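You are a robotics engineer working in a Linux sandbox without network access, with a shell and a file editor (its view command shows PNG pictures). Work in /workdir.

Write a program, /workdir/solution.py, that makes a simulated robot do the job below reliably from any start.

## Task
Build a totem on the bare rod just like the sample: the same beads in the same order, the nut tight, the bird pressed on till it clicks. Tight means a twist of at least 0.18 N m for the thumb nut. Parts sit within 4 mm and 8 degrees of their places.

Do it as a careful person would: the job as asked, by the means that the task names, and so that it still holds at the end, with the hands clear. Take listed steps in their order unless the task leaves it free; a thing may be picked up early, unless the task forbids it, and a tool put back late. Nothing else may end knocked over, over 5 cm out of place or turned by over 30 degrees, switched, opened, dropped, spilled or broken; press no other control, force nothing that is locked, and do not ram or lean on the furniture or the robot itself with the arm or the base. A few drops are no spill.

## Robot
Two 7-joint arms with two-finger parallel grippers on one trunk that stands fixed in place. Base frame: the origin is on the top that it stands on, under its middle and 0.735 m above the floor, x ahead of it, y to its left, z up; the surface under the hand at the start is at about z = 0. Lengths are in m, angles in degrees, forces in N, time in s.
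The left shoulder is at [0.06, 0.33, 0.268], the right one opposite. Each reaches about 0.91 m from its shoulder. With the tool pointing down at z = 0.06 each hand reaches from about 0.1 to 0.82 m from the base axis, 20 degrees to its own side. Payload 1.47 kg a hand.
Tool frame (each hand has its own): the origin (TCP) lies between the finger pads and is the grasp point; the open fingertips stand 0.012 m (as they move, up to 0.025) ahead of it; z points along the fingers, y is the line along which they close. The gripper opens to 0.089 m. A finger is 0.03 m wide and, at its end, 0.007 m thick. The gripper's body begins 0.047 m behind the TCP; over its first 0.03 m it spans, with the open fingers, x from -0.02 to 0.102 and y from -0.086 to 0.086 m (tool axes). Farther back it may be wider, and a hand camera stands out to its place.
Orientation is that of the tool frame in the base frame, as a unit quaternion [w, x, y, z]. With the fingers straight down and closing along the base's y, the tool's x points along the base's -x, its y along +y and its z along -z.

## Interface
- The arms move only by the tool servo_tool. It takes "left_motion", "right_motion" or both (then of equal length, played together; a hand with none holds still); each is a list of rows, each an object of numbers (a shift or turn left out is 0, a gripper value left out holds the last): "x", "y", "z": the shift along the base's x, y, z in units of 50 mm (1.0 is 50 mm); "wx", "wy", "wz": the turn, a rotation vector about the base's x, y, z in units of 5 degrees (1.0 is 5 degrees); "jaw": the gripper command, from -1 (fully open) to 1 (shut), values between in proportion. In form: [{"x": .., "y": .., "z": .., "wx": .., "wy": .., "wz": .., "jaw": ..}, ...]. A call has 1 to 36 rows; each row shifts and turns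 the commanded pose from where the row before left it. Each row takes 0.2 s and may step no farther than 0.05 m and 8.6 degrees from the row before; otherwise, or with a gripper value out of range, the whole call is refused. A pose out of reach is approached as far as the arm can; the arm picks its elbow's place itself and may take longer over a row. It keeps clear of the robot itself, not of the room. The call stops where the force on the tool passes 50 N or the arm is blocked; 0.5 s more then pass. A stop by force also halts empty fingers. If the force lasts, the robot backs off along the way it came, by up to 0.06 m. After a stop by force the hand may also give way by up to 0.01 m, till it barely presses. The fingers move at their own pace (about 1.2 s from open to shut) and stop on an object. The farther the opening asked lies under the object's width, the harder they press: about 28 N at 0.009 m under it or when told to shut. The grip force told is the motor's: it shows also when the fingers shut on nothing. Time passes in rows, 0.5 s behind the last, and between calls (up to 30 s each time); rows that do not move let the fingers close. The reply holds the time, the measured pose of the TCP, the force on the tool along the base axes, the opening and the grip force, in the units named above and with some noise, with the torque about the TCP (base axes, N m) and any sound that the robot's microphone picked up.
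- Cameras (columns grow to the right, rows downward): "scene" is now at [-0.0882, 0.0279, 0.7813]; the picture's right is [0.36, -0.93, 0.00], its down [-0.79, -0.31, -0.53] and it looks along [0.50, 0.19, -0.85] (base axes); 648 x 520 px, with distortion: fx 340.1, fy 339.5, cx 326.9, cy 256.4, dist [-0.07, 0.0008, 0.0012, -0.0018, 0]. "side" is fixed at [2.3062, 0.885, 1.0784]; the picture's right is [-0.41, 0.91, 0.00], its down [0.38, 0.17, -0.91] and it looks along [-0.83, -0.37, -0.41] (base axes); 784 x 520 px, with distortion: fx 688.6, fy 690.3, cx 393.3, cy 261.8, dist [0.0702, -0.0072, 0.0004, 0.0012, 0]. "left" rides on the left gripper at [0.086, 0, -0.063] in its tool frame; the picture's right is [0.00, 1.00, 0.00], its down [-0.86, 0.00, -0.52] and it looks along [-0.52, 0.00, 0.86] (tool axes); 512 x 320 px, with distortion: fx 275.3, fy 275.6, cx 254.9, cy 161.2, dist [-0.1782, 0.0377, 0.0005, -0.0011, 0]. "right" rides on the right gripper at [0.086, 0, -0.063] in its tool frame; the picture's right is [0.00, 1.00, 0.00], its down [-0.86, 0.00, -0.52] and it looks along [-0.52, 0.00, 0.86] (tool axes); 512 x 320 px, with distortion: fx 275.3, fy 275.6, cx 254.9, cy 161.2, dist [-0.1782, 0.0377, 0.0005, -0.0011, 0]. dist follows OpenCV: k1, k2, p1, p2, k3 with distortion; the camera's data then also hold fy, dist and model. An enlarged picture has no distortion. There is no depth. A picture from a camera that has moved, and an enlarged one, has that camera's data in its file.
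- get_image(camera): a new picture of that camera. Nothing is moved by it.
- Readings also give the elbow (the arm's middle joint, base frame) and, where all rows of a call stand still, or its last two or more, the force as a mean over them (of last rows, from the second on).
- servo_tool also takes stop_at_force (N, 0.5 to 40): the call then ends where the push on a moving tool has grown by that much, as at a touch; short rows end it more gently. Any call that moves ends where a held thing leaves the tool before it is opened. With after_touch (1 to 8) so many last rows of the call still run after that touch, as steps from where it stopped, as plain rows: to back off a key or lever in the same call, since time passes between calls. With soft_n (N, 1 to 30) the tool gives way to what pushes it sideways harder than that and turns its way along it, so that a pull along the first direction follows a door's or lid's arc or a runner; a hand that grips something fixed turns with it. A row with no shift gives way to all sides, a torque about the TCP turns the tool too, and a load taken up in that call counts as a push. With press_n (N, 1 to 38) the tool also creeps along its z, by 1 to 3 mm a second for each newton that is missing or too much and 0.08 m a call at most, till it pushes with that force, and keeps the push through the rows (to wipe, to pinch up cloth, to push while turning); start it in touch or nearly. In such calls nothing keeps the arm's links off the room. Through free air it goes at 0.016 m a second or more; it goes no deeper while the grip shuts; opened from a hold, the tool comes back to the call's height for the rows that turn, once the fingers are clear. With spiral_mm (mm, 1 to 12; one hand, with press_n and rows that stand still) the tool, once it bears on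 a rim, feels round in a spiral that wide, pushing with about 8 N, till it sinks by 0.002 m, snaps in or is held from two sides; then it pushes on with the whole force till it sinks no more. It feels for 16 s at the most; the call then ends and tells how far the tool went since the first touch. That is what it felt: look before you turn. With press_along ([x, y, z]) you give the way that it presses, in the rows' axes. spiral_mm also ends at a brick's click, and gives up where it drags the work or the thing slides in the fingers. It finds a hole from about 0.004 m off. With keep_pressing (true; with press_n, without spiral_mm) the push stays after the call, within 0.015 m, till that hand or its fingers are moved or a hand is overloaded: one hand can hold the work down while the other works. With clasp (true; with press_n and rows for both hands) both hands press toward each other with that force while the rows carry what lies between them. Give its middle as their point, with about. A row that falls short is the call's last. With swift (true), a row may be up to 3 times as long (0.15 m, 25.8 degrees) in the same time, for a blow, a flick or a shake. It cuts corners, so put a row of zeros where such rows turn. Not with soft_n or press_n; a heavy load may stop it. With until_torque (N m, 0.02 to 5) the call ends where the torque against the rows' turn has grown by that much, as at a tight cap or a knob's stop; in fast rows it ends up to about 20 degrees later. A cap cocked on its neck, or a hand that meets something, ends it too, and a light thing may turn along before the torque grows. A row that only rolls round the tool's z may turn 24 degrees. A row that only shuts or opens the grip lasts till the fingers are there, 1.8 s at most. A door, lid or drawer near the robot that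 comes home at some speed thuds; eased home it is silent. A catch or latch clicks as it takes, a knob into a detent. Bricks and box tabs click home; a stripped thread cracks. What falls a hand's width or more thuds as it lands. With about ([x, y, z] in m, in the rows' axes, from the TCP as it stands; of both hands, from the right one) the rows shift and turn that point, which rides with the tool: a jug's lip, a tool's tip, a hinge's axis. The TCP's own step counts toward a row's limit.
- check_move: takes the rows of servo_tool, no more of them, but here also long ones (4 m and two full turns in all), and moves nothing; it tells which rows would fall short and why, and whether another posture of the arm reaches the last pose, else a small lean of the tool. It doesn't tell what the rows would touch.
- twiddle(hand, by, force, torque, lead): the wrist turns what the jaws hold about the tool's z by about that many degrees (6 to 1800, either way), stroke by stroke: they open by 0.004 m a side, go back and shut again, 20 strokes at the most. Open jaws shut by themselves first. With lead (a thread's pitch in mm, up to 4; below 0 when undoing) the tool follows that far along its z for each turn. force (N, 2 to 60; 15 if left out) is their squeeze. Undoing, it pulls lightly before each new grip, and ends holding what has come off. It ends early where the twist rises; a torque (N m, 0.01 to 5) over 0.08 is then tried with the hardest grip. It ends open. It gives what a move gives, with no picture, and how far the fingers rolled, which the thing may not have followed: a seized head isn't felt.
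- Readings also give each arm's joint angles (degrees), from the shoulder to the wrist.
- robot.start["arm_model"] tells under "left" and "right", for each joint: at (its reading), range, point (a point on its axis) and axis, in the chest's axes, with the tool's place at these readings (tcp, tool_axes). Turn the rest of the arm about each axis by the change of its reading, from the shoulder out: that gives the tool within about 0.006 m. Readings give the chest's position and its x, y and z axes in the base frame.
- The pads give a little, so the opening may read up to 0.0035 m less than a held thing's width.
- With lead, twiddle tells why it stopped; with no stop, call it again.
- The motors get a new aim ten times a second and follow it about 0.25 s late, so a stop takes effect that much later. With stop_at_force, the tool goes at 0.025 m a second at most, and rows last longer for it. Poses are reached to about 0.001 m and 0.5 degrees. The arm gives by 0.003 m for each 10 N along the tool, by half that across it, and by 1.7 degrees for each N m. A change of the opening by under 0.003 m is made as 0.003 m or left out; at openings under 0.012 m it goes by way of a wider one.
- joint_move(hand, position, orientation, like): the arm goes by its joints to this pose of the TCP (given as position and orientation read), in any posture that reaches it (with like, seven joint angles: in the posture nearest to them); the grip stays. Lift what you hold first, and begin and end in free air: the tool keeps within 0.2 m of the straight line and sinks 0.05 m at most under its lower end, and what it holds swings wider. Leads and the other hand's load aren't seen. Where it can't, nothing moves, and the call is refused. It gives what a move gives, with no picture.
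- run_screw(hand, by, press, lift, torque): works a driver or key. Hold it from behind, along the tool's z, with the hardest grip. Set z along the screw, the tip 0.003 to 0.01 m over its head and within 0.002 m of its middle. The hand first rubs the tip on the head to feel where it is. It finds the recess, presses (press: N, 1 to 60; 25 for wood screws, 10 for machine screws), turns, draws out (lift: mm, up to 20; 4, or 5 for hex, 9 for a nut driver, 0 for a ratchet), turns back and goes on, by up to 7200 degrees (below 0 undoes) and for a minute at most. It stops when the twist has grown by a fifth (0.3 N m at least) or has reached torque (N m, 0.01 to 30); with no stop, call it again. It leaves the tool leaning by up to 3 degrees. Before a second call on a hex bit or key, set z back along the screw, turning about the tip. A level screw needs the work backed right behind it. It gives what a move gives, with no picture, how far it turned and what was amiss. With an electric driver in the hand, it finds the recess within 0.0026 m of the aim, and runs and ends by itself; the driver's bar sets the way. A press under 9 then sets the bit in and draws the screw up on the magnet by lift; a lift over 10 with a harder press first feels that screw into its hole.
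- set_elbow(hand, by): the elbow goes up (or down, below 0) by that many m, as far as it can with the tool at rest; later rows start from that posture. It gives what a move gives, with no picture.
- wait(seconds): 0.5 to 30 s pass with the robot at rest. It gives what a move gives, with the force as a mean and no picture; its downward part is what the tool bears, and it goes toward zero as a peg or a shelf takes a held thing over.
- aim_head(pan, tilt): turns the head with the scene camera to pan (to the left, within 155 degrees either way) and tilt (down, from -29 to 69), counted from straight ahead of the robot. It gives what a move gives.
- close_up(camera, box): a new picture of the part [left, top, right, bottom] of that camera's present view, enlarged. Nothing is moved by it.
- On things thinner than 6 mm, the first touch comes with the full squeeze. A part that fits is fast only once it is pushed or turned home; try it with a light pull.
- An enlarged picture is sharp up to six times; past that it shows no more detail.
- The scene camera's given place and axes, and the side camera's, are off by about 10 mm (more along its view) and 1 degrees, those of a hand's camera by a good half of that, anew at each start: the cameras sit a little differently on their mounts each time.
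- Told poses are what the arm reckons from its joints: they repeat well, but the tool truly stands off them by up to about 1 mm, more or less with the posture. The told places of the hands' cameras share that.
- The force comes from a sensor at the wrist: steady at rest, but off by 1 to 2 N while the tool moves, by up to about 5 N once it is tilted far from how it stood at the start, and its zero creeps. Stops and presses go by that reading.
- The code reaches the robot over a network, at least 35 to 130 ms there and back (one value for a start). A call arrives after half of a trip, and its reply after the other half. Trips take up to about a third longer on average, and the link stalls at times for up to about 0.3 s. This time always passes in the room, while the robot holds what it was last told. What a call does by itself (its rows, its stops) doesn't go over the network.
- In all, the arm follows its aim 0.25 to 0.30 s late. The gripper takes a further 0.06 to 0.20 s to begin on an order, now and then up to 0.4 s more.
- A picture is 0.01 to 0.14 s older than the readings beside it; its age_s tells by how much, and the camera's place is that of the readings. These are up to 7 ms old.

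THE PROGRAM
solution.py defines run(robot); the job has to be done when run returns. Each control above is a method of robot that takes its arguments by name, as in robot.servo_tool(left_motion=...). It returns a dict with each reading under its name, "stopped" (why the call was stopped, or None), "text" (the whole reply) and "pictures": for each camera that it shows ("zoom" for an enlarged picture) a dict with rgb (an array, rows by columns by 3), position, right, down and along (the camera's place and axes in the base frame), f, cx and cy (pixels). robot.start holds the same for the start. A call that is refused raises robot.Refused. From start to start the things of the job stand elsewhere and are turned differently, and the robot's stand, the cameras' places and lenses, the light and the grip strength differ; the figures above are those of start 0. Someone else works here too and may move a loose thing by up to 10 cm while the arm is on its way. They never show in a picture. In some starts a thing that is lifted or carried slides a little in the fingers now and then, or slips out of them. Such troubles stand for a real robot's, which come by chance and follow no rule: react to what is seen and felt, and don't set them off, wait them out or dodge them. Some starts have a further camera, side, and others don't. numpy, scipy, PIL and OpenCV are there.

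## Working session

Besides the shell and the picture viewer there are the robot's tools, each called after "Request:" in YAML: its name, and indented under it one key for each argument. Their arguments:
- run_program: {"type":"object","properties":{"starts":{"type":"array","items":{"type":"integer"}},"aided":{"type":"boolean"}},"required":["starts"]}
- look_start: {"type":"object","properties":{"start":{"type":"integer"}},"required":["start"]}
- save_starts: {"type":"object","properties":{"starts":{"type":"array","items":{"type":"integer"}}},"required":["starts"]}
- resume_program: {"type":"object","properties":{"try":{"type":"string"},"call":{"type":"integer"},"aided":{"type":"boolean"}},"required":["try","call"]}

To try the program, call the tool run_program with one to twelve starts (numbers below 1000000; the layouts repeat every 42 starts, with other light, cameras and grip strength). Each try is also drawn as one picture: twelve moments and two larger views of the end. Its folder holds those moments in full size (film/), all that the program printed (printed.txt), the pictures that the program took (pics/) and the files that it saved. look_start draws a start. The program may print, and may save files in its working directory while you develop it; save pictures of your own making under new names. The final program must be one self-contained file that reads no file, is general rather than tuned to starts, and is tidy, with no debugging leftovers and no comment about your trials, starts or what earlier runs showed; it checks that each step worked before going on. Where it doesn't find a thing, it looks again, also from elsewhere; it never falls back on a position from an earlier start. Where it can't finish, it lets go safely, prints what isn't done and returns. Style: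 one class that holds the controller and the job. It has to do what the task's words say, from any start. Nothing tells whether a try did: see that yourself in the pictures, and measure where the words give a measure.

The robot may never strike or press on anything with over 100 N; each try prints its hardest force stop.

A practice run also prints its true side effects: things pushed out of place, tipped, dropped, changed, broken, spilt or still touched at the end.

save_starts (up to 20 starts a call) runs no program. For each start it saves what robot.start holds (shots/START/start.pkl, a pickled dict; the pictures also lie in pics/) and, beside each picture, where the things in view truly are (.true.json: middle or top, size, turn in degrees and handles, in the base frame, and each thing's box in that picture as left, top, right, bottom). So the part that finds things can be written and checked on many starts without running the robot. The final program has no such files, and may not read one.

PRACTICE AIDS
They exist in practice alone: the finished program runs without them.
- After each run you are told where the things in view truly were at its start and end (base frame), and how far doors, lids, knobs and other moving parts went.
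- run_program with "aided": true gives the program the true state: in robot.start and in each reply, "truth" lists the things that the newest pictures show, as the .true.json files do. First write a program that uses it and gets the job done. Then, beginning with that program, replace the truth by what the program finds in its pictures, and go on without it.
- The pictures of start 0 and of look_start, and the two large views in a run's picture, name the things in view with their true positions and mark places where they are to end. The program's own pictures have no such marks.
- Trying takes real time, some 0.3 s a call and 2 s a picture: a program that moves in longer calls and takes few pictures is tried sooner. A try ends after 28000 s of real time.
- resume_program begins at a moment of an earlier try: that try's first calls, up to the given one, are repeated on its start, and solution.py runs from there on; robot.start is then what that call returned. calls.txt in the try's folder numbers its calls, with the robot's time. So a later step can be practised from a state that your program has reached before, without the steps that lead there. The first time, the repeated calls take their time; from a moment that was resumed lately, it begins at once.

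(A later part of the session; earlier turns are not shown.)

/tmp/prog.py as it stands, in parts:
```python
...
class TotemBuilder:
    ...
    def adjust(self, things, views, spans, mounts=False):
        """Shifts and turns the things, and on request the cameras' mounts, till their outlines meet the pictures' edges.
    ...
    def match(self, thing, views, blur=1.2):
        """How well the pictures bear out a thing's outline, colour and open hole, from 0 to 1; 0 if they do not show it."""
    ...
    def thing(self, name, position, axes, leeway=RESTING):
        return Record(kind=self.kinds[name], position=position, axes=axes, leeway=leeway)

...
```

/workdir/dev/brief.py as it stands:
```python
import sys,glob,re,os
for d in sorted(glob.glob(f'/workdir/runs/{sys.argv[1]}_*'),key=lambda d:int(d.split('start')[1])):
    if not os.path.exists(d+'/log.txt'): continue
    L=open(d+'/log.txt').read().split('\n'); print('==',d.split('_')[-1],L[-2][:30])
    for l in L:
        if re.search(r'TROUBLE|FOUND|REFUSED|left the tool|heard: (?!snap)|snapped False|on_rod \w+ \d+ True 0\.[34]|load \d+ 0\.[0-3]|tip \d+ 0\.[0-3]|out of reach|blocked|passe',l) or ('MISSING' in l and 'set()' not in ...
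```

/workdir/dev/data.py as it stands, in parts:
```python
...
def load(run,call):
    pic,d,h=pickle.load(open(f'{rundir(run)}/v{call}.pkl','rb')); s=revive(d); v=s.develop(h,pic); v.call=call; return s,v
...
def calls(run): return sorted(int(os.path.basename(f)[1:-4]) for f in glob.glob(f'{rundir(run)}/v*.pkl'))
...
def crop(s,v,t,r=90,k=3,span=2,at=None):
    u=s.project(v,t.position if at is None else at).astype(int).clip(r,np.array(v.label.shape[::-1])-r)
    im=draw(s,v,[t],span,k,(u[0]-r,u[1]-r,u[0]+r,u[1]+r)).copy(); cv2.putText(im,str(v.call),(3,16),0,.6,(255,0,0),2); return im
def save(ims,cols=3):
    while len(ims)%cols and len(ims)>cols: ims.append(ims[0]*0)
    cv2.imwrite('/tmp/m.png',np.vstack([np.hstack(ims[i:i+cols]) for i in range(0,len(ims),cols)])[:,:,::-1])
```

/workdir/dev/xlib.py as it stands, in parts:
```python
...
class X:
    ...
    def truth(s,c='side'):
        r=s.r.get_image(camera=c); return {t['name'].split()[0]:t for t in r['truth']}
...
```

```bash
cd /workdir/dev; cat parts/50_job.py parts/90_run.py; cat dbg.py r_all.py data.py sub.py mk.sh
```

```text
    # ------------------------------------------------------------------ looking around

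    def use(self, hand):
        """Makes room for a hand by parking the other one."""
        self.park(self.other(hand))
        return hand

    def overviews(self, hand):
        """Pictures of all parts of the table, one by one."""
        for x, y, yaw in ((0.3, 0.05, 300), (0.6, 0.05, 20), (0.55, 0.35, 100), (0.25, 0.4, 190)):
            if self.watch(self.use(hand), np.array([x, y, 0]), (0.5, 0.55, 0.6), (20, 30, 10), range(yaw - 40, yaw + 41, 20)):
                yield self.look(hand)

    def close_views(self, hand):
        """Pictures from close over the loose things, from three sides."""
        loose = np.array([thing.position for name, thing in self.things.items() if name in self.TURNED])
        crowding = np.exp(-(np.linalg.norm(loose - loose[:, None], axis=2) / 0.12) ** 2).sum(axis=1)
        for first in (0, 120, 240):
            if any(self.watch(self.use(hand), place, (0.18, 0.22), (31, 21, 41), range(first, first + 80, 20))
                   for place in loose[np.argsort(-crowding)]):
                yield self.look(hand)

    def survey(self):
        """Finds the two towers from afar, then the loose things, and with them how the cameras sit on their mounts."""
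        self.move("right", np.r_[self.pose("right")[0][:2], 0.41])
        views = []
        for yaw in (90, 55, 110, 35, 130, 15):
            if self.watch("right", np.array([0.35, 0.25, 0.1]), (0.65, 0.7), (45, 35), (yaw, yaw - 10, yaw + 10)):
                views.append(self.look("right"))
                if len(views) > 1 and self.find_towers(views):
                    break
        self.require("stand" in self.things, "the sample and the stand were not found")
        views += self.overviews("left")
        self.adjust(list(self.things.values()), views, (12, 10, 8, 6, 4, 3), mounts=True)
        self.identify([*self.TURNED, "bird"], views)
        self.adjust(list(self.things.values()), views, (4, 3), mounts=True)
        views += [*self.close_views("right"), *self.close_views("left")]
        self.adjust(list(self.things.values()), views, (10, 8, 6, 4, 3, 2, 2), mounts=True)
        self.identify([name for name in (*self.TURNED, "bird") if name not in self.things], views)
        self.table += [thing.position for thing in self.things.values()]

    def side_views(self, tower):
        """Pictures of a tower from the side, one by one, each from another place."""
        for hand in self.HANDS:
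            for yaws in (range(0, 360, 20), *(range(first, first + 120, 20) for first in (0, 120, 240))):
                if self.watch(self.use(hand), self.things[tower].position + [0, 0, 0.16], (0.36, 0.42, 0.5), (70, 60, 50), yaws):
                    yield self.look(hand)

    def read_sample(self):
        """The sample's beads from the bottom up, once two pictures agree on a stack that fills the rod."""
        readings = []
        for view in self.side_views("sample"):
            beads = self.read_totem("sample", view)
            if beads in readings and self.stack_top(beads) > self.ROD_TOP - 0.04:
                return beads
            readings.append(beads)
        raise RuntimeError("the sample could not be read")

    def confirm(self, name, views, least=GOOD_MATCH):
        """Refits a thing near its known pose. False, with nothing changed, if the pictures do not show it there."""
        known = self.things[name]
        fit = self.best_fit([self.thing(name, known.position, known.axes, known.leeway)], views, spans=(14, 8, 4, 2.5, 2))
        if fit.score > least:
            self.things[name] = fit
        return fit.score > least

    def review(self, name, views):
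        """Brings the poses of the loose things that the newest picture shows up to date. True if the named one is among them."""
        shown = [other for other, thing in self.things.items() if other not in ("stand", "sample")
                 and self.visible(views[-1], thing.position + 1.3 * thing.kind.cloud[::7] @ thing.axes.T).all()]
        missing = self.identify([other for other in shown if other != name and not self.confirm(other, views)], views)
        if name in self.things and self.confirm(name, views):
            return True
        return name not in self.identify([name] + [other for other in missing if other in self.things], views, tumbled=True)

    def search(self, name, near):
        """Looks for a thing that has gone astray: around a point first, then all over the table, and on the rod."""
        def pictures():
            for hand in self.HANDS:
                for yaws in (range(0, 360, 20), *(range(first, first + 120, 20) for first in (0, 120, 240))):
                    if self.watch(self.use(hand), near * [1, 1, 0], (0.36, 0.42, 0.5), (25, 35, 15, 45), yaws):
                        yield self.look(hand)
                yield from self.overviews(hand)

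        views = []
        for view in pictures():
            views.append(view)
            if self.on_rod(name, view) or len(views) > 1 and self.review(name, views[-3:]):
                return
        raise LookupError(f"the {name} is nowhere to be seen")

    def seat(self, name):
        """The height of a thing's middle once it is home."""
        return (self.BIRD_FOOT if name == "bird" else self.stack_top()) + self.kinds[name].height / 2

    def on_rod(self, name, view):
        """Notes the thing as threaded if the picture shows it on the rod, right on top of what is there already."""
        place = self.things["stand"].position + (self.seat(name) + self.NUT_TRAVEL * (name == "nut")) * self.UP
        turns = range(0, 360, 20) if name == "bird" else (0,)
        fit = self.best_fit([self.thing(name, place, self.turn("z", yaw), self.THREADED) for yaw in turns], [view])
        if fit.score > 0.3 and np.linalg.norm(fit.position - place) < 0.007:
            self.threaded.append(name)
            self.topmost = fit
        return name in self.threaded

    # ------------------------------------------------------------------ picking up and setting down

    def grasps(self, thing):
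        """Groups of tool axes that close across a thing's hole, the upright ones first, and the place for the tool."""
        kind, upright = thing.kind, abs(thing.axes[2, 2]) > 0.99
        across = thing.axes[:, 0] if upright else np.cross(self.UP, thing.axes[:, 2])
        heading = np.degrees(np.arctan2(across[1], across[0]))
        groups = [np.arange(0, 360, 15)] if upright and kind.name != "bird" else [[heading + 90], [heading - 90]]
        for tilt in (0, -15, 15, -30, -45):
            for yaws in groups:
                R = self.facing(yaws, tilt)
                p = self.grasp_place(thing, R[0])
                if (p[2] - thing.position[2]) * abs(R[0, 2, 0]) < 0.012:
                    yield p, R

    def grasp_place(self, thing, R):
        """Where the tool goes to take a thing: as low over its grip as the fingertips allow."""
        point = thing.position + thing.axes @ thing.kind.grip
        dip = self.fingertip(2 * thing.kind.reach - 0.003) * abs(R[2, 2]) + 0.015 * abs(R[2, 0])
        return np.r_[point[:2], max(point[2], self.support(point) + dip + 0.003)]

    @staticmethod
    def in_tool(thing, p, R):
        return Record(kind=thing.kind, position=(thing.position - p) @ R, axes=R.T @ thing.axes)

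    def approach(self, name):
        """Takes a hand over a thing, if possible in a way from which that hand can go on to thread it. Gives the hand."""
        thing = self.things[name]
        opening = 2 * thing.kind.reach + 0.016
        ways = [(hand, p, R) for hand in self.HANDS for p, R in self.grasps(thing)]
        ways.sort(key=lambda way: abs(way[2][0, 2, 0]) + 0.3 * (way[0] == "right") + 0.6 * (way[2][0, :, 0] @ thing.axes[:, 2] > 0.5))
        for onward in (True, False):
            for hand, p, R in ways:
                places = np.tile(p, (len(R), 1))
                plan = [(places + 0.08 * self.UP, R), (places, R)], np.zeros(len(R))
                if not self.feasible(hand, *plan, opening=opening, work=name):
                    continue
                load = self.in_tool(thing, p, R[0])
                if onward and not self.feasible(hand, *self.threadings(load), opening=opening, load=load, work="stand"):
                    continue
                self.grip(self.use(hand), opening)
                if self.go(hand, *plan, work=name) is not None:
                    return hand
        self.astray = self.things.pop(name).position
        raise RuntimeError("it is out of reach")

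    def fetch(self, name):
        """Picks a thing up and lifts it. Gives the hand that holds it."""
        expected = self.things[name]
        hand = self.approach(name)
        views = [self.look(hand)]
        if not self.review(name, views):
            self.astray = self.things.pop(name).position
        self.require(name in self.things, "it is no longer where it was")
        thing, R = self.things[name], self.pose(hand)[1]
        self.require(np.linalg.norm(thing.position - expected.position) < 0.012, "it lies elsewhere now")
        if abs(thing.axes[2, 2]) < 0.99:
            R = self.turn("z", np.degrees(np.arctan(R[:, 1] @ thing.axes[:, 2] / (np.cross(R[:, 1], self.UP) @ thing.axes[:, 2])))) @ R
        p = self.grasp_place(thing, R)
        self.move(hand, p + 0.05 * self.UP, R)
        down = self.move(hand, p, R, stop_at_force=5)
        views.append(self.look(hand))
        there = self.confirm(name, views[1:], 0.25) and np.linalg.norm(self.things[name].position - thing.position) < 0.005
        if not (down and there):
            self.shift(hand, 0.08 * self.UP)
            raise RuntimeError("it moved, or something is in the way")
        thing = self.thing(name, thing.position, thing.axes, np.maximum(thing.leeway, [0, 0, 0.0012, 0, 0, 0]))
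        self.adjust([thing], views, (4, 2.5, 2))
        self.grip(hand, 0)
        # Fingers that are told to shut would squirt a round thing away if it slid.
        self.grip(hand, self.opening(hand) - 0.004)
        p, R = self.pose(hand)
        thing.position = thing.position - R[:, 1] * ((thing.position + thing.axes @ thing.kind.grip - p) @ R[:, 1])
        thing.leeway = np.r_[0.003, 0.003, 0.0001, thing.leeway[3:].clip(0.03 * (name == "bird"), 0.1)]
        self.best_fit([thing], [self.look(hand)])
        if not self.holds(hand) or thing.score < 0.25:
            self.let_go(hand, 2 * thing.kind.reach + 0.016)
            raise RuntimeError("the fingers missed it")
        self.held[hand] = self.in_tool(thing, p, R)
        self.taken_at = p[2] - self.support(p), R
        del self.things[name]
        self.require(self.shift(hand, 0.08 * self.UP), "the lift was stopped")
        self.load_slid(hand, self.look(hand))
        return hand

    def load_slid(self, hand, view):
        """Checks that the load is still between the fingers, and notes where it is if it has slid. True if it has."""
        was = self.carried(hand)
        guesses = [self.thing(was.kind.name, was.position - drop * self.UP, was.axes, self.SLIDING) for drop in np.arange(0, 0.02, 0.003)]
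        now = self.best_fit(guesses, [view])
        self.require(self.holds(hand) and now.score > 0.25, "it slipped")
        if np.linalg.norm(now.position - was.position) < 0.002 and now.axes[:, 2] @ was.axes[:, 2] > np.cos(np.radians(2.5)):
            return False
        self.held[hand] = self.in_tool(now, *self.pose(hand))
        self.require(self.held[hand].position[2] < self.fingertip(self.opening(hand)) - 0.002, "it slid to the fingertips")
        return True

    def let_go(self, hand, opening):
        """Opens the fingers and draws the hand back along them."""
        self.grip(hand, opening)
        self.held[hand] = None
        self.shift(hand, -0.08 * self.pose(hand)[1][:, 2])

    def set_down(self, hand):
        """Puts the load down as it lay before, on a free spot that lies well for both arms."""
        load, (height, R) = self.held[hand], self.taken_at
        corners = np.array(self.table)[self.dice.integers(len(self.table), size=(400, 3))]
        spots = np.einsum("ij,ijk->ik", self.dice.dirichlet(np.ones(3), 400), corners)[:, :2]
        room = np.min([np.linalg.norm(spots - (x, y), axis=1) - radius for _, x, y, radius, _ in self.columns()], axis=0)
        cost = 15 * np.linalg.norm(spots - (0.42, 0.03), axis=1) + 150 * np.maximum(0.07 - room, 0)
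        best = np.repeat(np.argsort(cost)[:40], 4)
        p, R = np.c_[spots[best], np.full(len(best), height)], self.turn("z", self.dice.uniform(0, 360, len(best))) @ R
        opening = self.opening(hand) + 0.016
        choice = self.go(hand, [(p + 0.08 * self.UP, R), (p, R)], cost[best], opening=opening, load=load)
        self.require(choice is not None, "there is no place to put it down")
        self.move(hand, p[choice] - 0.0005 * self.UP, stop_at_force=4)
        thing = self.carried(hand)
        self.astray = thing.position
        self.let_go(hand, opening)

    def free_hands(self):
        """After a setback: puts down what a hand still holds, and lets a fallen thing come to rest."""
        for hand in self.HANDS * 3:
            try:
                if self.held[hand]:
                    self.command("wait", seconds=2)
                    load = self.carried(hand)
                    self.astray = load.position
                    off_rod = np.linalg.norm((load.position - self.things["stand"].position)[:2])
                    if off_rod < 0.008 and load.position[2] - load.kind.height / 2 < self.ROD_TOP - 0.004:
                        self.let_go(hand, 2 * load.kind.reach + 0.014)
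                    elif self.holds(hand):
                        self.set_down(hand)
                    self.held[hand] = None
            except (RuntimeError, self.robot.Refused) as trouble:
                print(f"Setting down: {trouble}.")

    # ------------------------------------------------------------------ threading

    def threadings(self, load):
        """Poses and costs of the ways to thread a load: look at the rod twice, slip it on, swing the hand aside, lower, draw back.

        With the fingers down the palm meets the rod's tip early, so the hand may swing about the bead, which the rod holds upright.
        """
        kind, seat = load.kind, self.seat(load.kind.name)
        through = max(self.ROD_TOP - kind.height / 2 - 0.004, seat)
        rows = []
        for axis in [load.axes[:, 2]] + [-load.axes[:, 2]] * (kind.name not in self.ONE_WAY_UP):
            lean = np.degrees(np.arctan2(-axis[0], -axis[2]))
            for swung in (lean, 50, -75) if abs(lean) < 115 else ():
                if kind.name not in self.FASTENERS and abs(swung - lean) < 95:
                    falls = (0.005, 0.02, 0.035, 0.05, 0.065, 0.08)
                else:
                    falls = (0,) if swung == lean else ()
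                rows += [(yaw, lean, swung, np.degrees(np.arcsin(axis[1])), min(seat + fall, through), 100 * fall + 8 * (swung != lean))
< truncated lines 262-339 >
...n(self.pose(hand)[1], R)
        if np.linalg.norm(spin) > 0.1:
            self.slide(hand, self.ROD_TOP - self.held[hand].kind.height / 2 - 0.004, free)
            slack = 0.07 * spin / np.linalg.norm(spin)
            for part in ((spin + slack) / 2, (spin + slack) / 2, -slack):
                self.ease(hand, free)
                self.swivel(hand, part)
        self.slide(hand, height, free)

    def thread(self, hand):
        """Puts the load on the rod, as far down as it goes without force or as the hand can take it."""
        for _ in range(4):
            load = self.held[hand]
            poses, cost = self.threadings(load)
            choice = self.go(hand, poses, cost, opening=self.opening(hand) + 0.014, load=load, work="stand")
            self.require(choice is not None, "this hand cannot bring it to the rod")
            _, beside, over, _, _, (p, R), _ = [(p[choice], R[choice]) for p, R in poses]
            views = [self.look(hand)]
            self.require(self.move(hand, *beside), "the move over the rod was stopped")
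            views.append(self.look(hand))
            if self.load_slid(hand, views[-1]):
                continue
            tip = self.rod_tip(views)
            if tip is None:
                self.require(self.find_towers(views) or self.find_towers(list(self.overviews(hand))), "the stand is gone")
                continue
            self.require(self.move(hand, *over), "the move over the rod was stopped")
            free = Record(force=self.force(hand), torque=self.torque(hand))
            if self.slip_on(hand, tip):
                if load.kind.name in self.FASTENERS:
                    self.shift(hand, (p[2] - self.pose(hand)[0][2]) * self.UP, step=0.002, stop_at_force=4)
                else:
                    self.sink(hand, R, (p + R @ load.position)[2], free)
                return
        raise RuntimeError("it does not go on the rod")

    def mount(self, name):
        """Gets a thing onto the rod, with a new attempt after each setback."""
        for _ in range(10):
            try:
                if name not in self.things:
                    self.search(name, self.astray)
                if name in self.threaded:
                    return
                hand = self.fetch(name)
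                self.thread(hand)
                if name == "bird":
                    self.grip(hand, 0)
                    self.press(hand, 0.014, 22)
                self.astray = self.things["stand"].position
                self.let_go(hand, self.opening(hand) + 0.014)
                if self.on_rod(name, self.look(hand)):
                    return
            except (RuntimeError, self.robot.Refused) as trouble:
                print(f"The {name}: {trouble}.")
                self.free_hands()
        raise RuntimeError(f"the {name} is not on the rod")

    # ------------------------------------------------------------------ nut and bird

    def come_down(self, place, yaws, rolls, opening):
        """Brings a hand with the fingers down to a place on the rod, with room to roll there. Gives the hand."""
        p = np.tile(place, (len(yaws), 1))
        poses = [(p + 0.06 * self.UP, self.facing(yaws))] + [(p, self.facing(yaws - roll)) for roll in rolls]
        for hand in self.HANDS:
            self.grip(self.use(hand), opening)
            if self.go(hand, poses, 0 * yaws, work="stand") is not None:
                self.move(hand, place, stop_at_force=4)
                return hand
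        raise RuntimeError("no hand reaches the top of the rod")

    def tighten(self):
        """Spins the nut down with the fingertips till it is tight."""
        seat = self.things["stand"].position + (self.stack_top() + 0.012) * self.UP
        hand = self.come_down(seat + self.NUT_TRAVEL * self.UP, np.arange(0, 360, 20.0), (0, 75, 150), 0.046)
        tight = False
        for _ in range(8):
            if not tight and self.pose(hand)[0][2] > seat[2] - 0.006:
                reply = self.command("twiddle", hand=hand, by=1800, force=15, torque=0.26, lead=1.25)
                tight = "torque asked" in (reply["stopped"] or "")
        home = self.pose(hand)[0][2] < seat[2] + 0.003
        self.let_go(hand, 0.05)
        self.require(tight and home, "the nut is not tight")

    def press(self, hand, travel, force):
        """Presses down in small steps till the bird clicks, by this much and with this force at the most."""
        self.snapped, unloaded = False, self.force(hand)[2]
        for _ in range(int(travel / 0.001)):
            if not self.snapped and self.force(hand)[2] - unloaded < force:
                self.shift(hand, -0.001 * self.UP)

    def press_bird(self):
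        """Presses on the bird's back with shut fingertips, if it has not clicked yet."""
        for force in (30, 40):
            if not self.snapped:
                beak = self.topmost.axes[:, 0]
                back = self.things["stand"].position - 0.003 * beak + (self.BIRD_FOOT + 0.037 + self.fingertip(0)) * self.UP
                yaws = np.degrees(np.arctan2(beak[1], beak[0])) + np.array([90, -90, 75, -75, 105, -105])
                hand = self.come_down(back + 0.013 * self.UP, yaws, (0,), 0)
                self.press(hand, 0.03, force)
                self.shift(hand, 0.08 * self.UP)
        self.require(self.snapped, "the bird did not click")

    def work(self):
        try:
            self.survey()
            for name in self.read_sample():
                self.mount(name)
            self.mount("nut")
            self.tighten()
            self.mount("bird")
            self.press_bird()
        except (RuntimeError, LookupError, self.robot.Refused) as trouble:
            print(f"The totem is not done: {trouble}. On the rod: {', '.join(self.threaded) or 'nothing'}.")
        for hand in self.HANDS:
            try:
                self.park(hand)
            except (RuntimeError, self.robot.Refused) as trouble:
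                print(f"The {hand} arm is not parked: {trouble}.")


def run(robot):
    TotemBuilder(robot).work()


import pickle, os, time, traceback
np.set_printoptions(precision=4,suppress=True,linewidth=200)
SHORT={'totem':'stand','thumb':'nut'}
class Dbg(TotemBuilder):
    calls=0; shots=0; verbose=False; saving=True; truth={}
    def __init__(s,robot,resume=None):
        s.logf=open('log.txt','w'); s.cpu=time.process_time()
        if resume:
            s.__dict__.update(pickle.load(open(resume,'rb'))); s.robot=robot; s.kinds=s.catalogue()
            for t in [*s.things.values(),*filter(None,s.held.values())]: t.kind=s.kinds[t.kind.name]
            s.snapped=False
            if 'left_position' in robot.start: s.state=robot.start
        else: super().__init__(robot); s.truth={}; s.learn(robot.start)
    def log(s,*a): print('[%d %.0f]'%(s.calls,s.state['t']),*a,file=s.logf,flush=True)
    def brain(s): 
        d={k:v for k,v in s.__dict__.items() if k not in('robot','logf','cpu')}; d['state']={k:v for k,v in s.state.items() if k!='pictures'}; return d
    def keep(s,name):
        pickle.dump(s.brain(),open(f'{s.calls}_{name}.ckpt','wb')); s.log('==== CKPT',name,'cpu %.0f'%(time.process_time()-s.cpu))
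    def learn(s,r):
        s.truth={**s.truth,**{SHORT.get(t['name'].split()[0],t['name'].split()[0]):t for t in r.get('truth',[])}}
    def true(s,n):
        t=s.truth.get(n)
        if not t: return None
        p=np.array(t['centre'],float)
        if n in('stand','sample'): p[2]=0
        return p
    def err(s,n,p):
        return '' if s.true(n) is None else 'err %s tilt %s'%(((p-s.true(n))*1000).round(1),s.truth[n]['tilt'])
    def command(s,control,**a):
        s.calls+=1
        try: r=super().command(control,**a)
        except s.robot.Refused as e: s.log('REFUSED',control,e); raise
        std=('stopped in row','stops so far','hardest press','t:','left_','right_','chest','head pan','left joints allow','right joints allow','truth','The force is a mean','force mean')
        extra=[l for l in r['text'].split('\n') if not l.startswith(std)]
        h=a.get('hand','right' if 'right_motion' in a else 'left')
        if s.verbose or extra or r['stopped']: s.log('  ',control[:5],h[0],r[h+'_position'],'F',r[h+'_wrist_force'],'T',r[h+'_ft_torque'],'o',r[h+'_opening'],r[h+'_grasp_force'],(r['stopped'] or '').replace('the force on the tool changed by as much as was asked; the commanded pose now lies on the row\'s line, as far along as the tool got','FORCE'),extra or '')
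        return r
    def look(s,hand):
        s.calls+=1; r=s.robot.get_image(camera=hand); s.learn(r); pic=r['pictures'][hand]
        if s.saving: pickle.dump((pic,s.brain(),hand),open(f'v{s.calls}.pkl','wb'))
        v=s.develop(hand,pic); v.call=s.calls; return v
    def survey(s):
        super().survey(); s.log('survey',' '.join('%s %.2f'%(n[:4],t.score)+('' if s.true(n) is None else '/%.0f'%(1000*np.linalg.norm((t.position-s.true(n))[:2]))) for n,t in s.things.items()),'MISSING',set(s.kinds)-set(s.things)-{'rod'},[(m[:3]*1000).round(1) for m in s.mounts.values()])
    def read_totem(s,t,v):
        r=super().read_totem(t,v); s.log('read',v.call,' '.join(r)); return r
    def mount(s,n): s.keep(n); return super().mount(n)
    def tighten(s): s.keep('tighten'); return super().tighten()
    def search(s,n,*a):
        s.keep('search'); r=super().search(n,*a); t=s.things.get(n); s.log('FOUND',n,'on rod' if t is None else (t.position,t.axes[:,2],round(t.score,2),s.err(n,t.position))); return r
    def approach(s,n):
        t0=time.process_time(); h=super().approach(n); R=s.pose(h)[1]; s.log('approach',n,h,'tilt %.0f'%np.degrees(np.arcsin(-R[2,0])),'cpu %.0f'%(time.process_time()-t0)); return h
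    def best_fit(s,*a,**k):
        s.fit=super().best_fit(*a,**k); return s.fit
    def confirm(s,n,v,*a):
        r=super().confirm(n,v,*a); 
        if not r or s.fit.score<.55: s.log('  confirm',n,v[-1].call,r,'%.2f'%s.fit.score,s.err(n,s.fit.position))
        return r
    def load_slid(s,h,v):
        w=s.carried(h); 
        try: return super().load_slid(h,v)
        finally: s.log('  load',v.call,'%.2f'%s.fit.score,'slide %.1f'%((s.fit.position-w.position)[2]*1000),'turn %.1f'%np.degrees(np.arccos(min(1,s.fit.axes[:,2]@w.axes[:,2]))),'o',s.opening(h),s.state[h+'_grasp_force'],s.err(w.kind.name,s.carried(h).position))
    def thread(s,h): s.keep('thread'); return super().thread(h)
    def rod_tip(s,v):
        t=super().rod_tip(v); h=v[0].hand; c=s.carried(h); R=s.pose(h)[1]; x=''
        if t is not None and s.true('stand') is not None: x='err %s REL(tool) %s'%(((t-s.true('stand')-[0,0,.288])*1000).round(1),(((t-s.true('stand')-[0,0,.288])-(c.position-s.true(c.kind.name)))@R*1000).round(1))
        s.log('  tip',v[0].call,'%.2f'%s.fit.score,None if t is None else ((t-s.things['stand'].position-[0,0,.288])*1000).round(1),'lean %.0f'%np.degrees(np.arctan2(-R[2,0],-R[2,2])),x); return t
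    def swivel(s,h,w,*a): super().swivel(h,w,*a); s.log('  swivel %.0f'%np.degrees(np.linalg.norm(w)),s.force(h),s.torque(h))
    def let_go(s,h,o):
        if s.held[h]: R=s.pose(h)[1]; s.log('  let go, above seat %.0f'%((s.carried(h).position[2]-s.seat(s.held[h].kind.name))*1000),'lean %.0f'%np.degrees(np.arctan2(-R[2,0],-R[2,2])),'F',s.force(h))
        return super().let_go(h,o)
    def on_rod(s,n,v):
        z=s.seat(n); r=super().on_rod(n,v); s.log('  on_rod',n,v.call,r,'%.2f'%s.fit.score,((s.fit.position-s.things['stand'].position-[0,0,z])*1000).round(1)); return r
    def press_bird(s): s.keep('press'); s.log('snapped',s.snapped); return super().press_bird()
    def require(s,c,t):
        if not c: s.log('TROUBLE',t)
        return super().require(c,t)
    def work(s):
        try: super().work()
        finally: s.log('end cpu %.0f'%(time.process_time()-s.cpu))
    def caught(s,h):
        v=s.verbose; s.verbose=True; r=super().caught(h); s.verbose=v; s.log('  caught',r); return r
    def press(s,h,*a):
        z=s.pose(h)[0][2]; super().press(h,*a); s.log('  pressed %.1f'%((z-s.pose(h)[0][2])*1000),s.force(h),s.snapped)
def run(robot): Dbg(robot).work()
import sys,glob,pickle,os,subprocess,time,numpy as np,cv2
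from types import SimpleNamespace as Record
np.set_printoptions(precision=4,suppress=True,linewidth=190)
src=''.join(open(f).read() for f in sorted(glob.glob('/workdir/dev/parts/[0-8]*.py')))
open('/tmp/prog.py','w').write(src); sys.path.insert(0,'/tmp')
import prog; TB=prog.TotemBuilder
SHORT={'totem':'stand','thumb':'nut'}
def rundir(run): return sorted(glob.glob(f'/workdir/runs/{run}'))[-1] if not run.startswith('/') else run
def revive(d):
    s=TB.__new__(TB); s.__dict__.update(d); s.kinds=s.catalogue()
    for t in [*s.things.values(),*filter(None,s.held.values())]: t.kind=s.kinds[t.kind.name]
    return s
def load(run,call):
    pic,d,h=pickle.load(open(f'{rundir(run)}/v{call}.pkl','rb')); s=revive(d); v=s.develop(h,pic); v.call=call; return s,v
def ckpt(run,name): return revive(pickle.load(open(glob.glob(f'{rundir(run)}/{name}*.ckpt')[0],'rb')))
def calls(run): return sorted(int(os.path.basename(f)[1:-4]) for f in glob.glob(f'{rundir(run)}/v*.pkl'))
def draw(s,v,things,span=2,k=3,box=None):
    im=cv2.resize(v.rgb.clip(0,255).astype(np.uint8),None,fx=k,fy=k,interpolation=cv2.INTER_CUBIC)
    for t in things:
        e=s.edges(v,t,span)
        if e is None: continue
        uv=s.project(v,e.points)
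        for a,n,o,w in zip(uv,e.normals,e.offset,e.weight):
            cv2.circle(im,tuple(((a+.5)*k*4).astype(int).tolist()),4,(255,255,255),-1,cv2.LINE_AA,2)
            cv2.circle(im,tuple(((a+n*o+.5)*k*4).astype(int).tolist()),4,(255,0,0) if w>.5 else (0,0,255),-1,cv2.LINE_AA,2)
    if box is not None: im=im[max(box[1],0)*k:box[3]*k,max(box[0],0)*k:box[2]*k]
    return im
def crop(s,v,t,r=90,k=3,span=2,at=None):
    u=s.project(v,t.position if at is None else at).astype(int).clip(r,np.array(v.label.shape[::-1])-r)
    im=draw(s,v,[t],span,k,(u[0]-r,u[1]-r,u[0]+r,u[1]+r)).copy(); cv2.putText(im,str(v.call),(3,16),0,.6,(255,0,0),2); return im
def save(ims,cols=3):
    while len(ims)%cols and len(ims)>cols: ims.append(ims[0]*0)
    cv2.imwrite('/tmp/m.png',np.vstack([np.hstack(ims[i:i+cols]) for i in range(0,len(ims),cols)])[:,:,::-1])
import glob
def sub(a,b,n=1):
    hits=[p for p in sorted(glob.glob('/workdir/dev/parts/*.py')) if a in open(p).read()]
    assert len(hits)==1,(hits,a); s=open(hits[0]).read(); assert n==0 or s.count(a)==1,('many',a); open(hits[0],'w').write(s.replace(a,b))
def method(name,text):
    """replace a whole method (with its decorator)"""
    import re
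    for p in sorted(glob.glob('/workdir/dev/parts/*.py')):
        s=open(p).read(); m=re.search(r'(    @staticmethod\n)?    def %s\(.*?\n(?=\n    (@|def |# -)|\Z)'%name,s,re.S)
        if m: open(p,'w').write(s[:m.start()]+text+s[m.end()+(0 if text else 1):]); return
    raise KeyError(name)
#!/bin/bash
cd /workdir/dev; cat parts/[0-8]*.py "$@" > ../solution.py
```

```bash
cd /workdir/dev; python3 brief.py 037
```

```text
== start1 [221 345] end cpu 76
   [1 2]    servo r [0.6644, -0.3304, 0.3976]  o 0.0888 0.1  ['right hand out of reach, approached as far as the arm can: row 7 (row 7: joint 7 at its end (1 is at the shoul
   [187 290] FOUND drum (array([0.185 , 0.3277, 0.0149]), array([ 0.016 , -0.0037,  0.9999]), np.float64(0.91), 'err [-1.   0.7 -0.1] tilt 0')
   [191 296] FOUND drum (array([0.1848, 0.3275, 0.015 ]), array([ 0., -0.,  1.]), np.float64(0.9), 'err [-1.2  0.5 -0. ] tilt 0')
   [195 302] FOUND drum (array([0.1848, 0.3275, 0.015 ]), array([ 0., -0.,  1.]), np.float64(0.9), 'err [-1.2  0.5 -0. ] tilt 0')
   [199 308] FOUND drum (array([0.1847, 0.3275, 0.015 ]), array([ 0., -0.,  1.]), np.float64(0.9), 'err [-1.3  0.5 -0. ] tilt 0')
   [203 314] FOUND drum (array([0.1848, 0.3275, 0.015 ]), array([ 0., -0.,  1.]), np.float64(0.9), 'err [-1.2  0.5 -0. ] tilt 0')
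   [207 320] FOUND drum (array([0.1848, 0.3275, 0.015 ]), array([ 0., -0.,  1.]), np.float64(0.9), 'err [-1.2  0.5 -0. ] tilt 0')
   [211 326] FOUND drum (array([0.1848, 0.3275, 0.015 ]), array([ 0., -0.,  1.]), np.float64(0.9), 'err [-1.2  0.5 -0. ] tilt 0')
   [215 332] FOUND drum (array([0.1848, 0.3275, 0.015 ]), array([ 0., -0.,  1.]), np.float64(0.9), 'err [-1.2  0.5 -0. ] tilt 0')
   [219 337] FOUND drum (array([0.1847, 0.3275, 0.015 ]), array([ 0., -0.,  1.]), np.float64(0.9), 'err [-1.3  0.5 -0. ] tilt 0')
== start5 [364 670] end cpu 48
   [204 305]    servo l [0.4649, 0.1476, 0.2656]  o 0.0547 0.1  ['heard: thud']
== start14 [337 653] end cpu 52
== start44 [389 702] end cpu 57
   [73 118]   load 73 0.34 slide 1.1 turn 0.3 o 0.0476 17.1 err [-0.9 -1.4  0.2] tilt 0
   [78 123]   load 78 0.27 slide 0.5 turn 0.1 o 0.0476 17.1 err [ 0.7 -1.5 -0.1] tilt 0
   [272 391] TROUBLE it is no longer where it was
   [277 399] FOUND nut (array([0.4419, 0.3104, 0.007 ]), array([0., 0., 1.]), np.float64(0.57), 'err [-0.1 -0.6  0. ] tilt 0')
   [297 422] TROUBLE it slid to the fingertips
   [310 443] FOUND nut (array([0.3539, 0.0826, 0.007 ]), array([ 0., -0.,  1.]), np.float64(0.71), 'err [-0.1 -0.4 -0. ] tilt 0')
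== start46 [358 641] end cpu 45
   [308 427]   on_rod nut 308 True 0.48 [-0.4 -1.3  8.5]
== start48 [356 679] end cpu 52
   [273 407] TROUBLE it is no longer where it was
   [278 415] FOUND nut (array([0.3583, 0.0659, 0.007 ]), array([0., 0., 1.]), np.float64(0.56), 'err [ 1.3 -1.1  0. ] tilt 0')
== start49 [345 498] end cpu 52
   [138 221]    servo l [0.4758, 0.4086, 0.1068]  o 0.0427 0.0 stopped in row 3 (left hand): the held thing left the tool 
   [138 221] TROUBLE the lift was stopped
   [144 228] FOUND melon (array([0.4417, 0.4784, 0.018 ]), array([ 0., -0.,  1.]), np.float64(0.73), 'err [-0.3  1.4 -0. ] tilt 180')
   [190 294] REFUSED joint_move it found no way there; nothing moved
   [200 311] FOUND drum (array([0.4592, 0.0236, 0.015 ]), array([ 0., -0.,  1.]), np.float64(0.87), 'err [ 0.2  0.6 -0. ] tilt 0')
== start50 [362 542] end cpu 75
   [63 105]   load 63 0.38 slide 0.6 turn 0.7 o 0.0473 17.4 err [-0.6 -1.1  0.8] tilt 0
   [67 110]   load 67 0.38 slide -0.1 turn 0.9 o 0.0473 17.4 err [-0.1 -1.1  1.5] tilt 0
   [157 234] TROUBLE it slipped
   [157 234]   load 157 0.20 slide 0.2 turn 0.4 o 0.0405 17.7 err [-1.7 -0.3  1.2] tilt 0
   [166 249] FOUND drum (array([0.4217, 0.035 , 0.015 ]), array([ 0., -0.,  1.]), np.float64(0.91), 'err [-0.3 -1.   0. ] tilt 0')
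   [290 410] TROUBLE it lies elsewhere now
   [296 420] TROUBLE it is no longer where it was
   [301 428] FOUND nut (array([0.6209, 0.1283, 0.007 ]), array([0., 0., 1.]), np.float64(0.54), 'err [-0.1 -1.7  0. ] tilt 0')
   [305 437] TROUBLE it is no longer where it was
   [310 444] FOUND nut (array([0.6207, 0.1283, 0.007 ]), array([-0., -0.,  1.]), np.float64(0.52), 'err [-0.3 -1.7  0. ] tilt 0')
   [314 454] TROUBLE it is no longer where it was
   [319 461] FOUND nut (array([0.6209, 0.1282, 0.007 ]), array([ 0., -0.,  1.]), np.float64(0.53), 'err [-0.1 -1.8  0. ] tilt 0')
   [323 470] TROUBLE it is no longer where it was
   [328 478] FOUND nut (array([0.6209, 0.1285, 0.007 ]), array([-0.,  0.,  1.]), np.float64(0.52), 'err [-0.1 -1.5  0. ] tilt 0')
   [332 487] TROUBLE it is no longer where it was
   [337 495] FOUND nut (array([0.6209, 0.1287, 0.007 ]), array([-0., -0.,  1.]), np.float64(0.51), 'err [-0.1 -1.3  0. ] tilt 0')
   [341 504] TROUBLE it is no longer where it was
   [346 511] FOUND nut (array([0.6203, 0.1285, 0.007 ]), array([-0., -0.,  1.]), np.float64(0.53), 'err [-0.7 -1.5  0. ] tilt 0')
   [350 520] TROUBLE it is no longer where it was
   [355 527] FOUND nut (array([0.6208, 0.1282, 0.007 ]), array([-0.,  0.,  1.]), np.float64(0.53), 'err [-0.2 -1.8  0. ] tilt 0')
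   [359 536] TROUBLE it is no longer where it was
== start52 [419 572] end cpu 63
   [314 433] TROUBLE it is no longer where it was
   [319 439] FOUND nut (array([0.1606, 0.1467, 0.0129]), array([ 0.1085,  0.3259, -0.9391]), np.float64(0.77), 'err [-1.4 -1.3  5.9] tilt 0')
   [332 456]   load 332 0.34 slide -2.1 turn 3.2 o 0.0296 17.1 err [-0.3 -0.3  0.8] tilt 0
   [332 456] TROUBLE this hand cannot bring it to the rod
   [344 476] FOUND nut (array([0.3633, 0.068 , 0.007 ]), array([-0., -0., -1.]), np.float64(0.55), 'err [ 0.3 -0.   0. ] tilt 0')
   [355 489] TROUBLE this hand cannot bring it to the rod
   [364 504] FOUND nut (array([0.3649, 0.0744, 0.0084]), array([ 0.2852, -0.3367,  0.8974]), np.float64(0.69), 'err [-1.1  2.4  1.4] tilt 0')
   [376 520] TROUBLE it is no longer where it was
   [381 528] FOUND nut (array([0.3657, 0.074 , 0.0088]), array([ 0.1068, -0.2791,  0.9543]), np.float64(0.71), 'err [-0.3  2.   1.8] tilt 0')
== start53 [393 757] end cpu 96
   [215 328]    servo l [0.644, 0.2403, 0.1069]  o 0.0477 0.1 stopped in row 3 (left hand): the held thing left the tool 
   [215 328] TROUBLE the lift was stopped
   [221 338] FOUND diamond (array([0.5809, 0.2696, 0.0143]), array([0.0014, 0.0067, 1.    ]), np.float64(0.9), 'err [-1.1 -0.4 -0.7] tilt 180')
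   [339 653] FOUND bird (array([ 0.5665, -0.497 ,  0.022 ]), array([-0.7636, -0.1067,  0.6368]), np.float64(0.62), 'err [ 109.5 -411.    10. ] tilt 84')
   [346 672] TROUBLE it is no longer where it was
   [360 692] FOUND bird (array([ 0.4608, -0.0821,  0.0219]), array([-0.4284,  0.7723,  0.4691]), np.float64(0.41), 'err [3.8 3.9 9.9] tilt 84')
   [366 711] FOUND bird (array([ 0.4555, -0.0863,  0.0128]), array([-0.6532,  0.7424,  0.1491]), np.float64(0.7), 'err [-1.5 -0.3  0.8] tilt 84')
   [370 717] FOUND bird (array([ 0.4544, -0.0851,  0.012 ]), array([-0.6168,  0.7779, -0.1201]), np.float64(0.7), 'err [-2.6  0.9  0. ] tilt 84')
   [374 724] FOUND bird (array([ 0.4547, -0.0852,  0.0119]), array([-0.6204,  0.7744, -0.1243]), np.float64(0.73), 'err [-2.3  0.8 -0.1] tilt 84')
   [378 730] FOUND bird (array([ 0.4547, -0.0847,  0.0121]), array([-0.6098,  0.7871, -0.0928]), np.float64(0.68), 'err [-2.3  1.3  0.1] tilt 84')
   [382 736] FOUND bird (array([ 0.4549, -0.0849,  0.0116]), array([-0.6165,  0.7857, -0.0504]), np.float64(0.71), 'err [-2.1  1.1 -0.4] tilt 84')
   [386 742] FOUND bird (array([ 0.455 , -0.0852,  0.012 ]), array([-0.6197,  0.7816, -0.0709]), np.float64(0.73), 'err [-2.   0.8  0. ] tilt 84')
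   [390 749] FOUND bird (array([ 0.4548, -0.085 ,  0.0116]), array([-0.6196,  0.7788, -0.0979]), np.float64(0.75), 'err [-2.2  1.  -0.4] tilt 84')
== start54 [359 668] end cpu 48
== start55 [394 679] end cpu 64
   [218 310] TROUBLE it lies elsewhere now
   [307 418] TROUBLE it slid to the fingertips
   [317 434] FOUND nut (array([0.4098, 0.0437, 0.0129]), array([ 0.0351,  0.3603, -0.9322]), np.float64(0.77), 'err [-1.2 -0.3  5.9] tilt 0')
```

```bash
cd /workdir/dev; sed -n 255,345p parts/50_job.py
```

```text
            lean = np.degrees(np.arctan2(-axis[0], -axis[2]))
            for swung in (lean, 50, -75) if abs(lean) < 115 else ():
                if kind.name not in self.FASTENERS and abs(swung - lean) < 95:
                    falls = (0.005, 0.02, 0.035, 0.05, 0.065, 0.08)
                else:
                    falls = (0,) if swung == lean else ()
                rows += [(yaw, lean, swung, np.degrees(np.arcsin(axis[1])), min(seat + fall, through), 100 * fall + 8 * (swung != lean))
                         for yaw in range(0, 360, 20) for fall in falls]
        yaw, lean, swung, skew, low, cost = np.reshape(rows, (-1, 6)).T
        R, aside = (self.turn("z", yaw) @ self.turn("x", skew) @ self.facing(0, tilt) for tilt in (lean, swung))

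        def place(height, axes):
            return self.things["stand"].position + np.multiply.outer(height, self.UP) - axes @ load.position, axes

        over = place(self.ROD_TOP + kind.height / 2 + 0.015, R)
        back = over[0] - R[:, :, 2] * (0.04 + 0.045 * R[:, 2, :1].clip(0, 1))
        lowered = place(low, aside)
        return [(back + 0.03 * R[:, :, 1], R), (back - 0.03 * R[:, :, 1], R), over, place(through, R), place(through, aside),
                lowered, (lowered[0] - 0.08 * aside[:, :, 2], aside)], cost

    def rod_tip(self, views):
        """Where two close pictures show the rod's tip, or None if the stand is not where it was."""
        stand = self.things["stand"]
        stand = self.best_fit([self.thing("stand", stand.position, stand.axes)], views)
        rod = self.best_fit([self.thing("rod", stand.position, stand.axes, self.UPRIGHT_ROD)], views, spans=(5, 4, 3, 2, 2))
        if rod.score < 0.15:
            return None
        tip = rod.position + self.ROD_TOP * rod.axes[:, 2]
        self.things["stand"].position[:2] += 0.4 * (tip - self.things["stand"].position)[:2]
        return tip

    def caught(self, hand):
        """Whether the rod holds the load from both sides."""
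        side, pushes = self.pose(hand)[1][:, 1], []
        for by in (0.0015 * (side + self.UP), -0.003 * side, 0.0015 * side):
            self.shift(hand, by)
            pushes.append(self.force(hand) @ side)
        return pushes[1] - pushes[0] > 2

    def slip_on(self, hand, tip):
        """Lowers the load over the rod's tip, feeling for the hole if need be. True if it went on."""
        def sunk():
            return tip[2] - self.carried(hand).position[2] + self.held[hand].kind.height / 2

        def on():
            # The bird's socket is too shallow to go by the height alone.
            return sunk() > 0.001 and self.caught(hand) if self.held[hand].kind.name == "bird" else sunk() > 0.006

        self.shift(hand, np.r_[tip[:2] - self.carried(hand).position[:2], sunk() + 0.005])
        for force in (3, 4):
            self.shift(hand, (sunk() - 0.009) * self.UP, step=0.001, stop_at_force=force)
            if on():
                return True
        if self.holds(hand):
            self.servo(hand, [{}] * 2, press_n=4, spiral_mm=4, press_along=[0, 0, -1])
        if on():
            return True
        self.shift(hand, 0.03 * self.UP)
        return False

    def swivel(self, hand, spin, by=(0, 0, 0)):
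        """Turns the hand about the middle of its load."""
        self.shift(hand, by, spin, about=(self.pose(hand)[1] @ self.held[hand].position).tolist())

    def ease(self, hand, free):
        """Follows the rod's push and twist on a threaded bead, as against the free readings, till the bead runs loose."""
        for _ in range(4):
            heading = np.cross(self.pose(hand)[1][:, 1], self.UP)
            push, cant = (self.force(hand) - free.force) * [1, 1, 0], (self.torque(hand) - free.torque) @ heading
            if np.linalg.norm(push) > 1.8 or abs(cant) > 0.07:
                self.swivel(hand, heading * np.radians(np.clip(10 * cant, -1.3, 1.3)), 0.0003 * push.clip(-5, 5))

    def slide(self, hand, height, free):
        """Slides a threaded bead till its middle is at this height."""
        for force in (4, 5, 6, 8, 10, 12):
            self.ease(hand, free)
            gap = self.carried(hand).position[2] - height
            if abs(gap) < 0.003 or not self.holds(hand):
                return
            if self.shift(hand, -gap * self.UP, step=0.005, stop_at_force=force, soft_n=2):
                return

    def sink(self, hand, R, height, free):
        """Takes a bead from the rod's tip down to this height, with the hand swung to the given axes on the way."""
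        spin = self.spin(self.pose(hand)[1], R)
        if np.linalg.norm(spin) > 0.1:
            self.slide(hand, self.ROD_TOP - self.held[hand].kind.height / 2 - 0.004, free)
            slack = 0.07 * spin / np.linalg.norm(spin)
            for part in ((spin + slack) / 2, (spin + slack) / 2, -slack):
                self.ease(hand, free)
                self.swivel(hand, part)
```

```bash
cd /workdir/dev; cat > /tmp/a.py <<'E'
from data import *
ims=[]
for run,cs in (('037_start50',(296,305,314)),('037_start52',(314,319,376)),('037_start48',(273,278)),('037_start44',(272,))):
    for c in cs:
        s,v=load(run,c); t=s.thing('nut',np.array(s.truth['nut']['centre'],float),np.eye(3))
        s.adjust([t],[v],(6,4,2.5,2)); print(run,c,s.match(t,[v]),t.position-s.truth['nut']['centre'])
        ims.append(crop(s,v,t,r=45,k=4))
save(ims,3)
E
PYTHONPATH=. python3 /tmp/a.py
```

```text
Traceback (most recent call last):
  File "/tmp/a.py", line 1, in <module>
    from data import *
  File "/workdir/dev/data.py", line 1, in <module>
    import sys,glob,pickle,os,subprocess,time,numpy as np,cv2
ModuleNotFoundError: No module named 'cv2'
```

View /tmp/m.png

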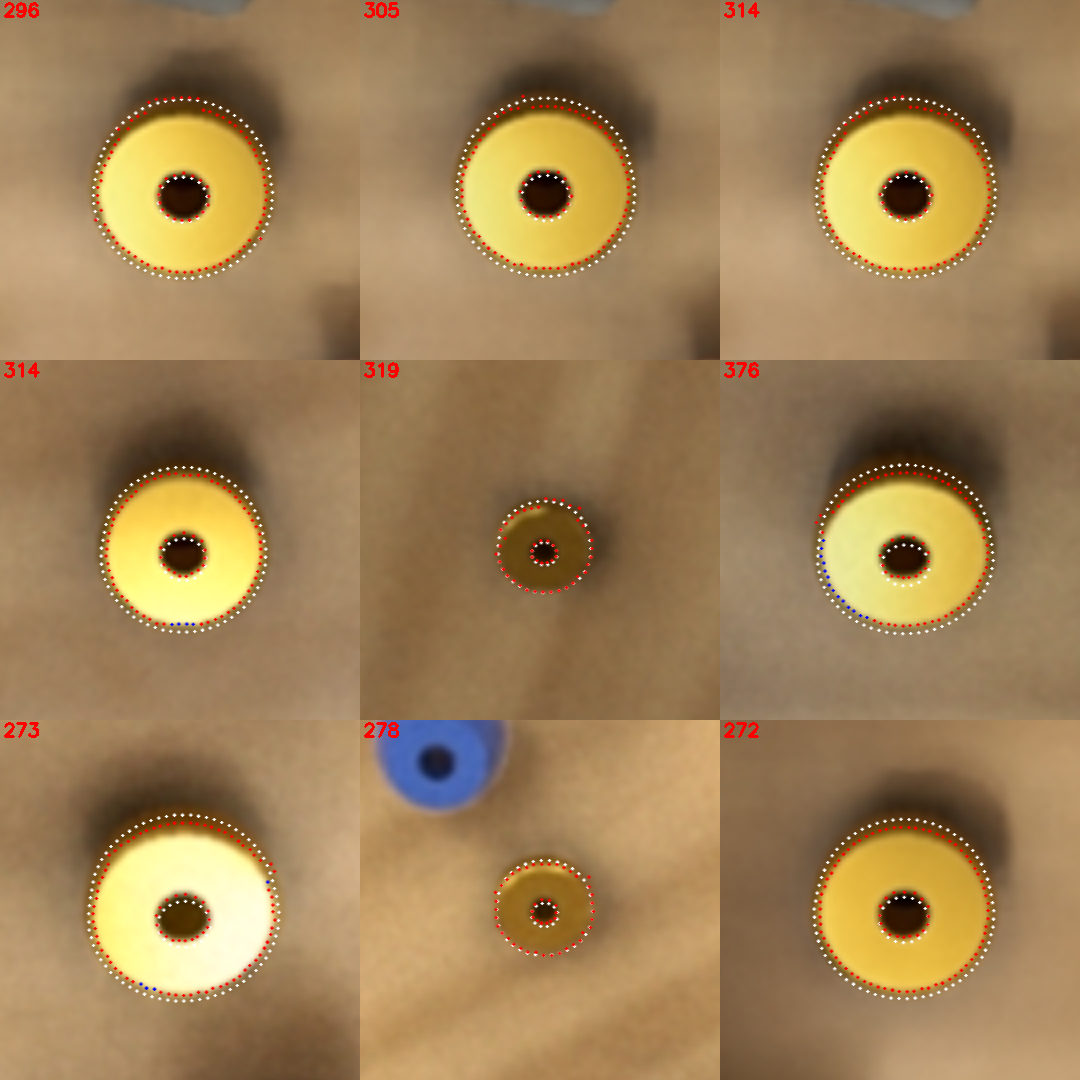

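```bash
cd /workdir/dev; ls -d ../runs/03[3-7]* | tr '\n' ' '; du -sh ../runs; df -h /workdir | tail -1; cat > /tmp/b.py <<'E'
from data import *
import re
rows=[]
for d in sorted(glob.glob('/workdir/runs/03[4-7]*')):
    cs=calls(d)
    for c in cs:
        pic,b,h=pickle.load(open(f'{d}/v{c}.pkl','rb'))
        t=b['truth'].get('nut')
        if not t or 'stand' not in b['things'] or 'nut' in b['threaded']: continue
        p=np.array(t['centre'],float); loc=(p-pic['position'])@np.transpose([pic[k] for k in ('right','down','along')])
        if loc[2]<.02 or abs(loc[0]/loc[2])>.9 or abs(loc[1]/loc[2])>.55: continue
        held=b['held'][h] is not None and b['held'][h].kind.name=='nut'
        rows.append((d,c,round(loc[2],3),held,round(p[2],3),t['tilt'],len(b['threaded'])))
pickle.dump(rows,open('/tmp/nutrows.pkl','wb'))
print(len(rows), np.histogram([r[2] for r in rows],[0,.11,.2,.3,.45,1])[0], sum(r[3] for r in rows))
E
PYTHONPATH=.:$PYTHONPATH python3 /tmp/b.py
```

```text
../runs/033_start3 ../runs/034_start0 ../runs/034_start1 ../runs/034_start17 ../runs/034_start22 ../runs/034_start24 ../runs/034_start29 ../runs/034_start31 ../runs/034_start5 ../runs/035_start5 ../runs/036_start31 ../runs/037_start1 ../runs/037_start14 ../runs/037_start44 ../runs/037_start46 ../runs/037_start48 ../runs/037_start49 ../runs/037_start5 ../runs/037_start50 ../runs/037_start52 ../runs/037_start53 ../runs/037_start54 ../runs/037_start55 2.8G	../runs
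/dev/vda        252G  4.4G   77G   6% /
671 [  9 197  73 168 224] 51
```

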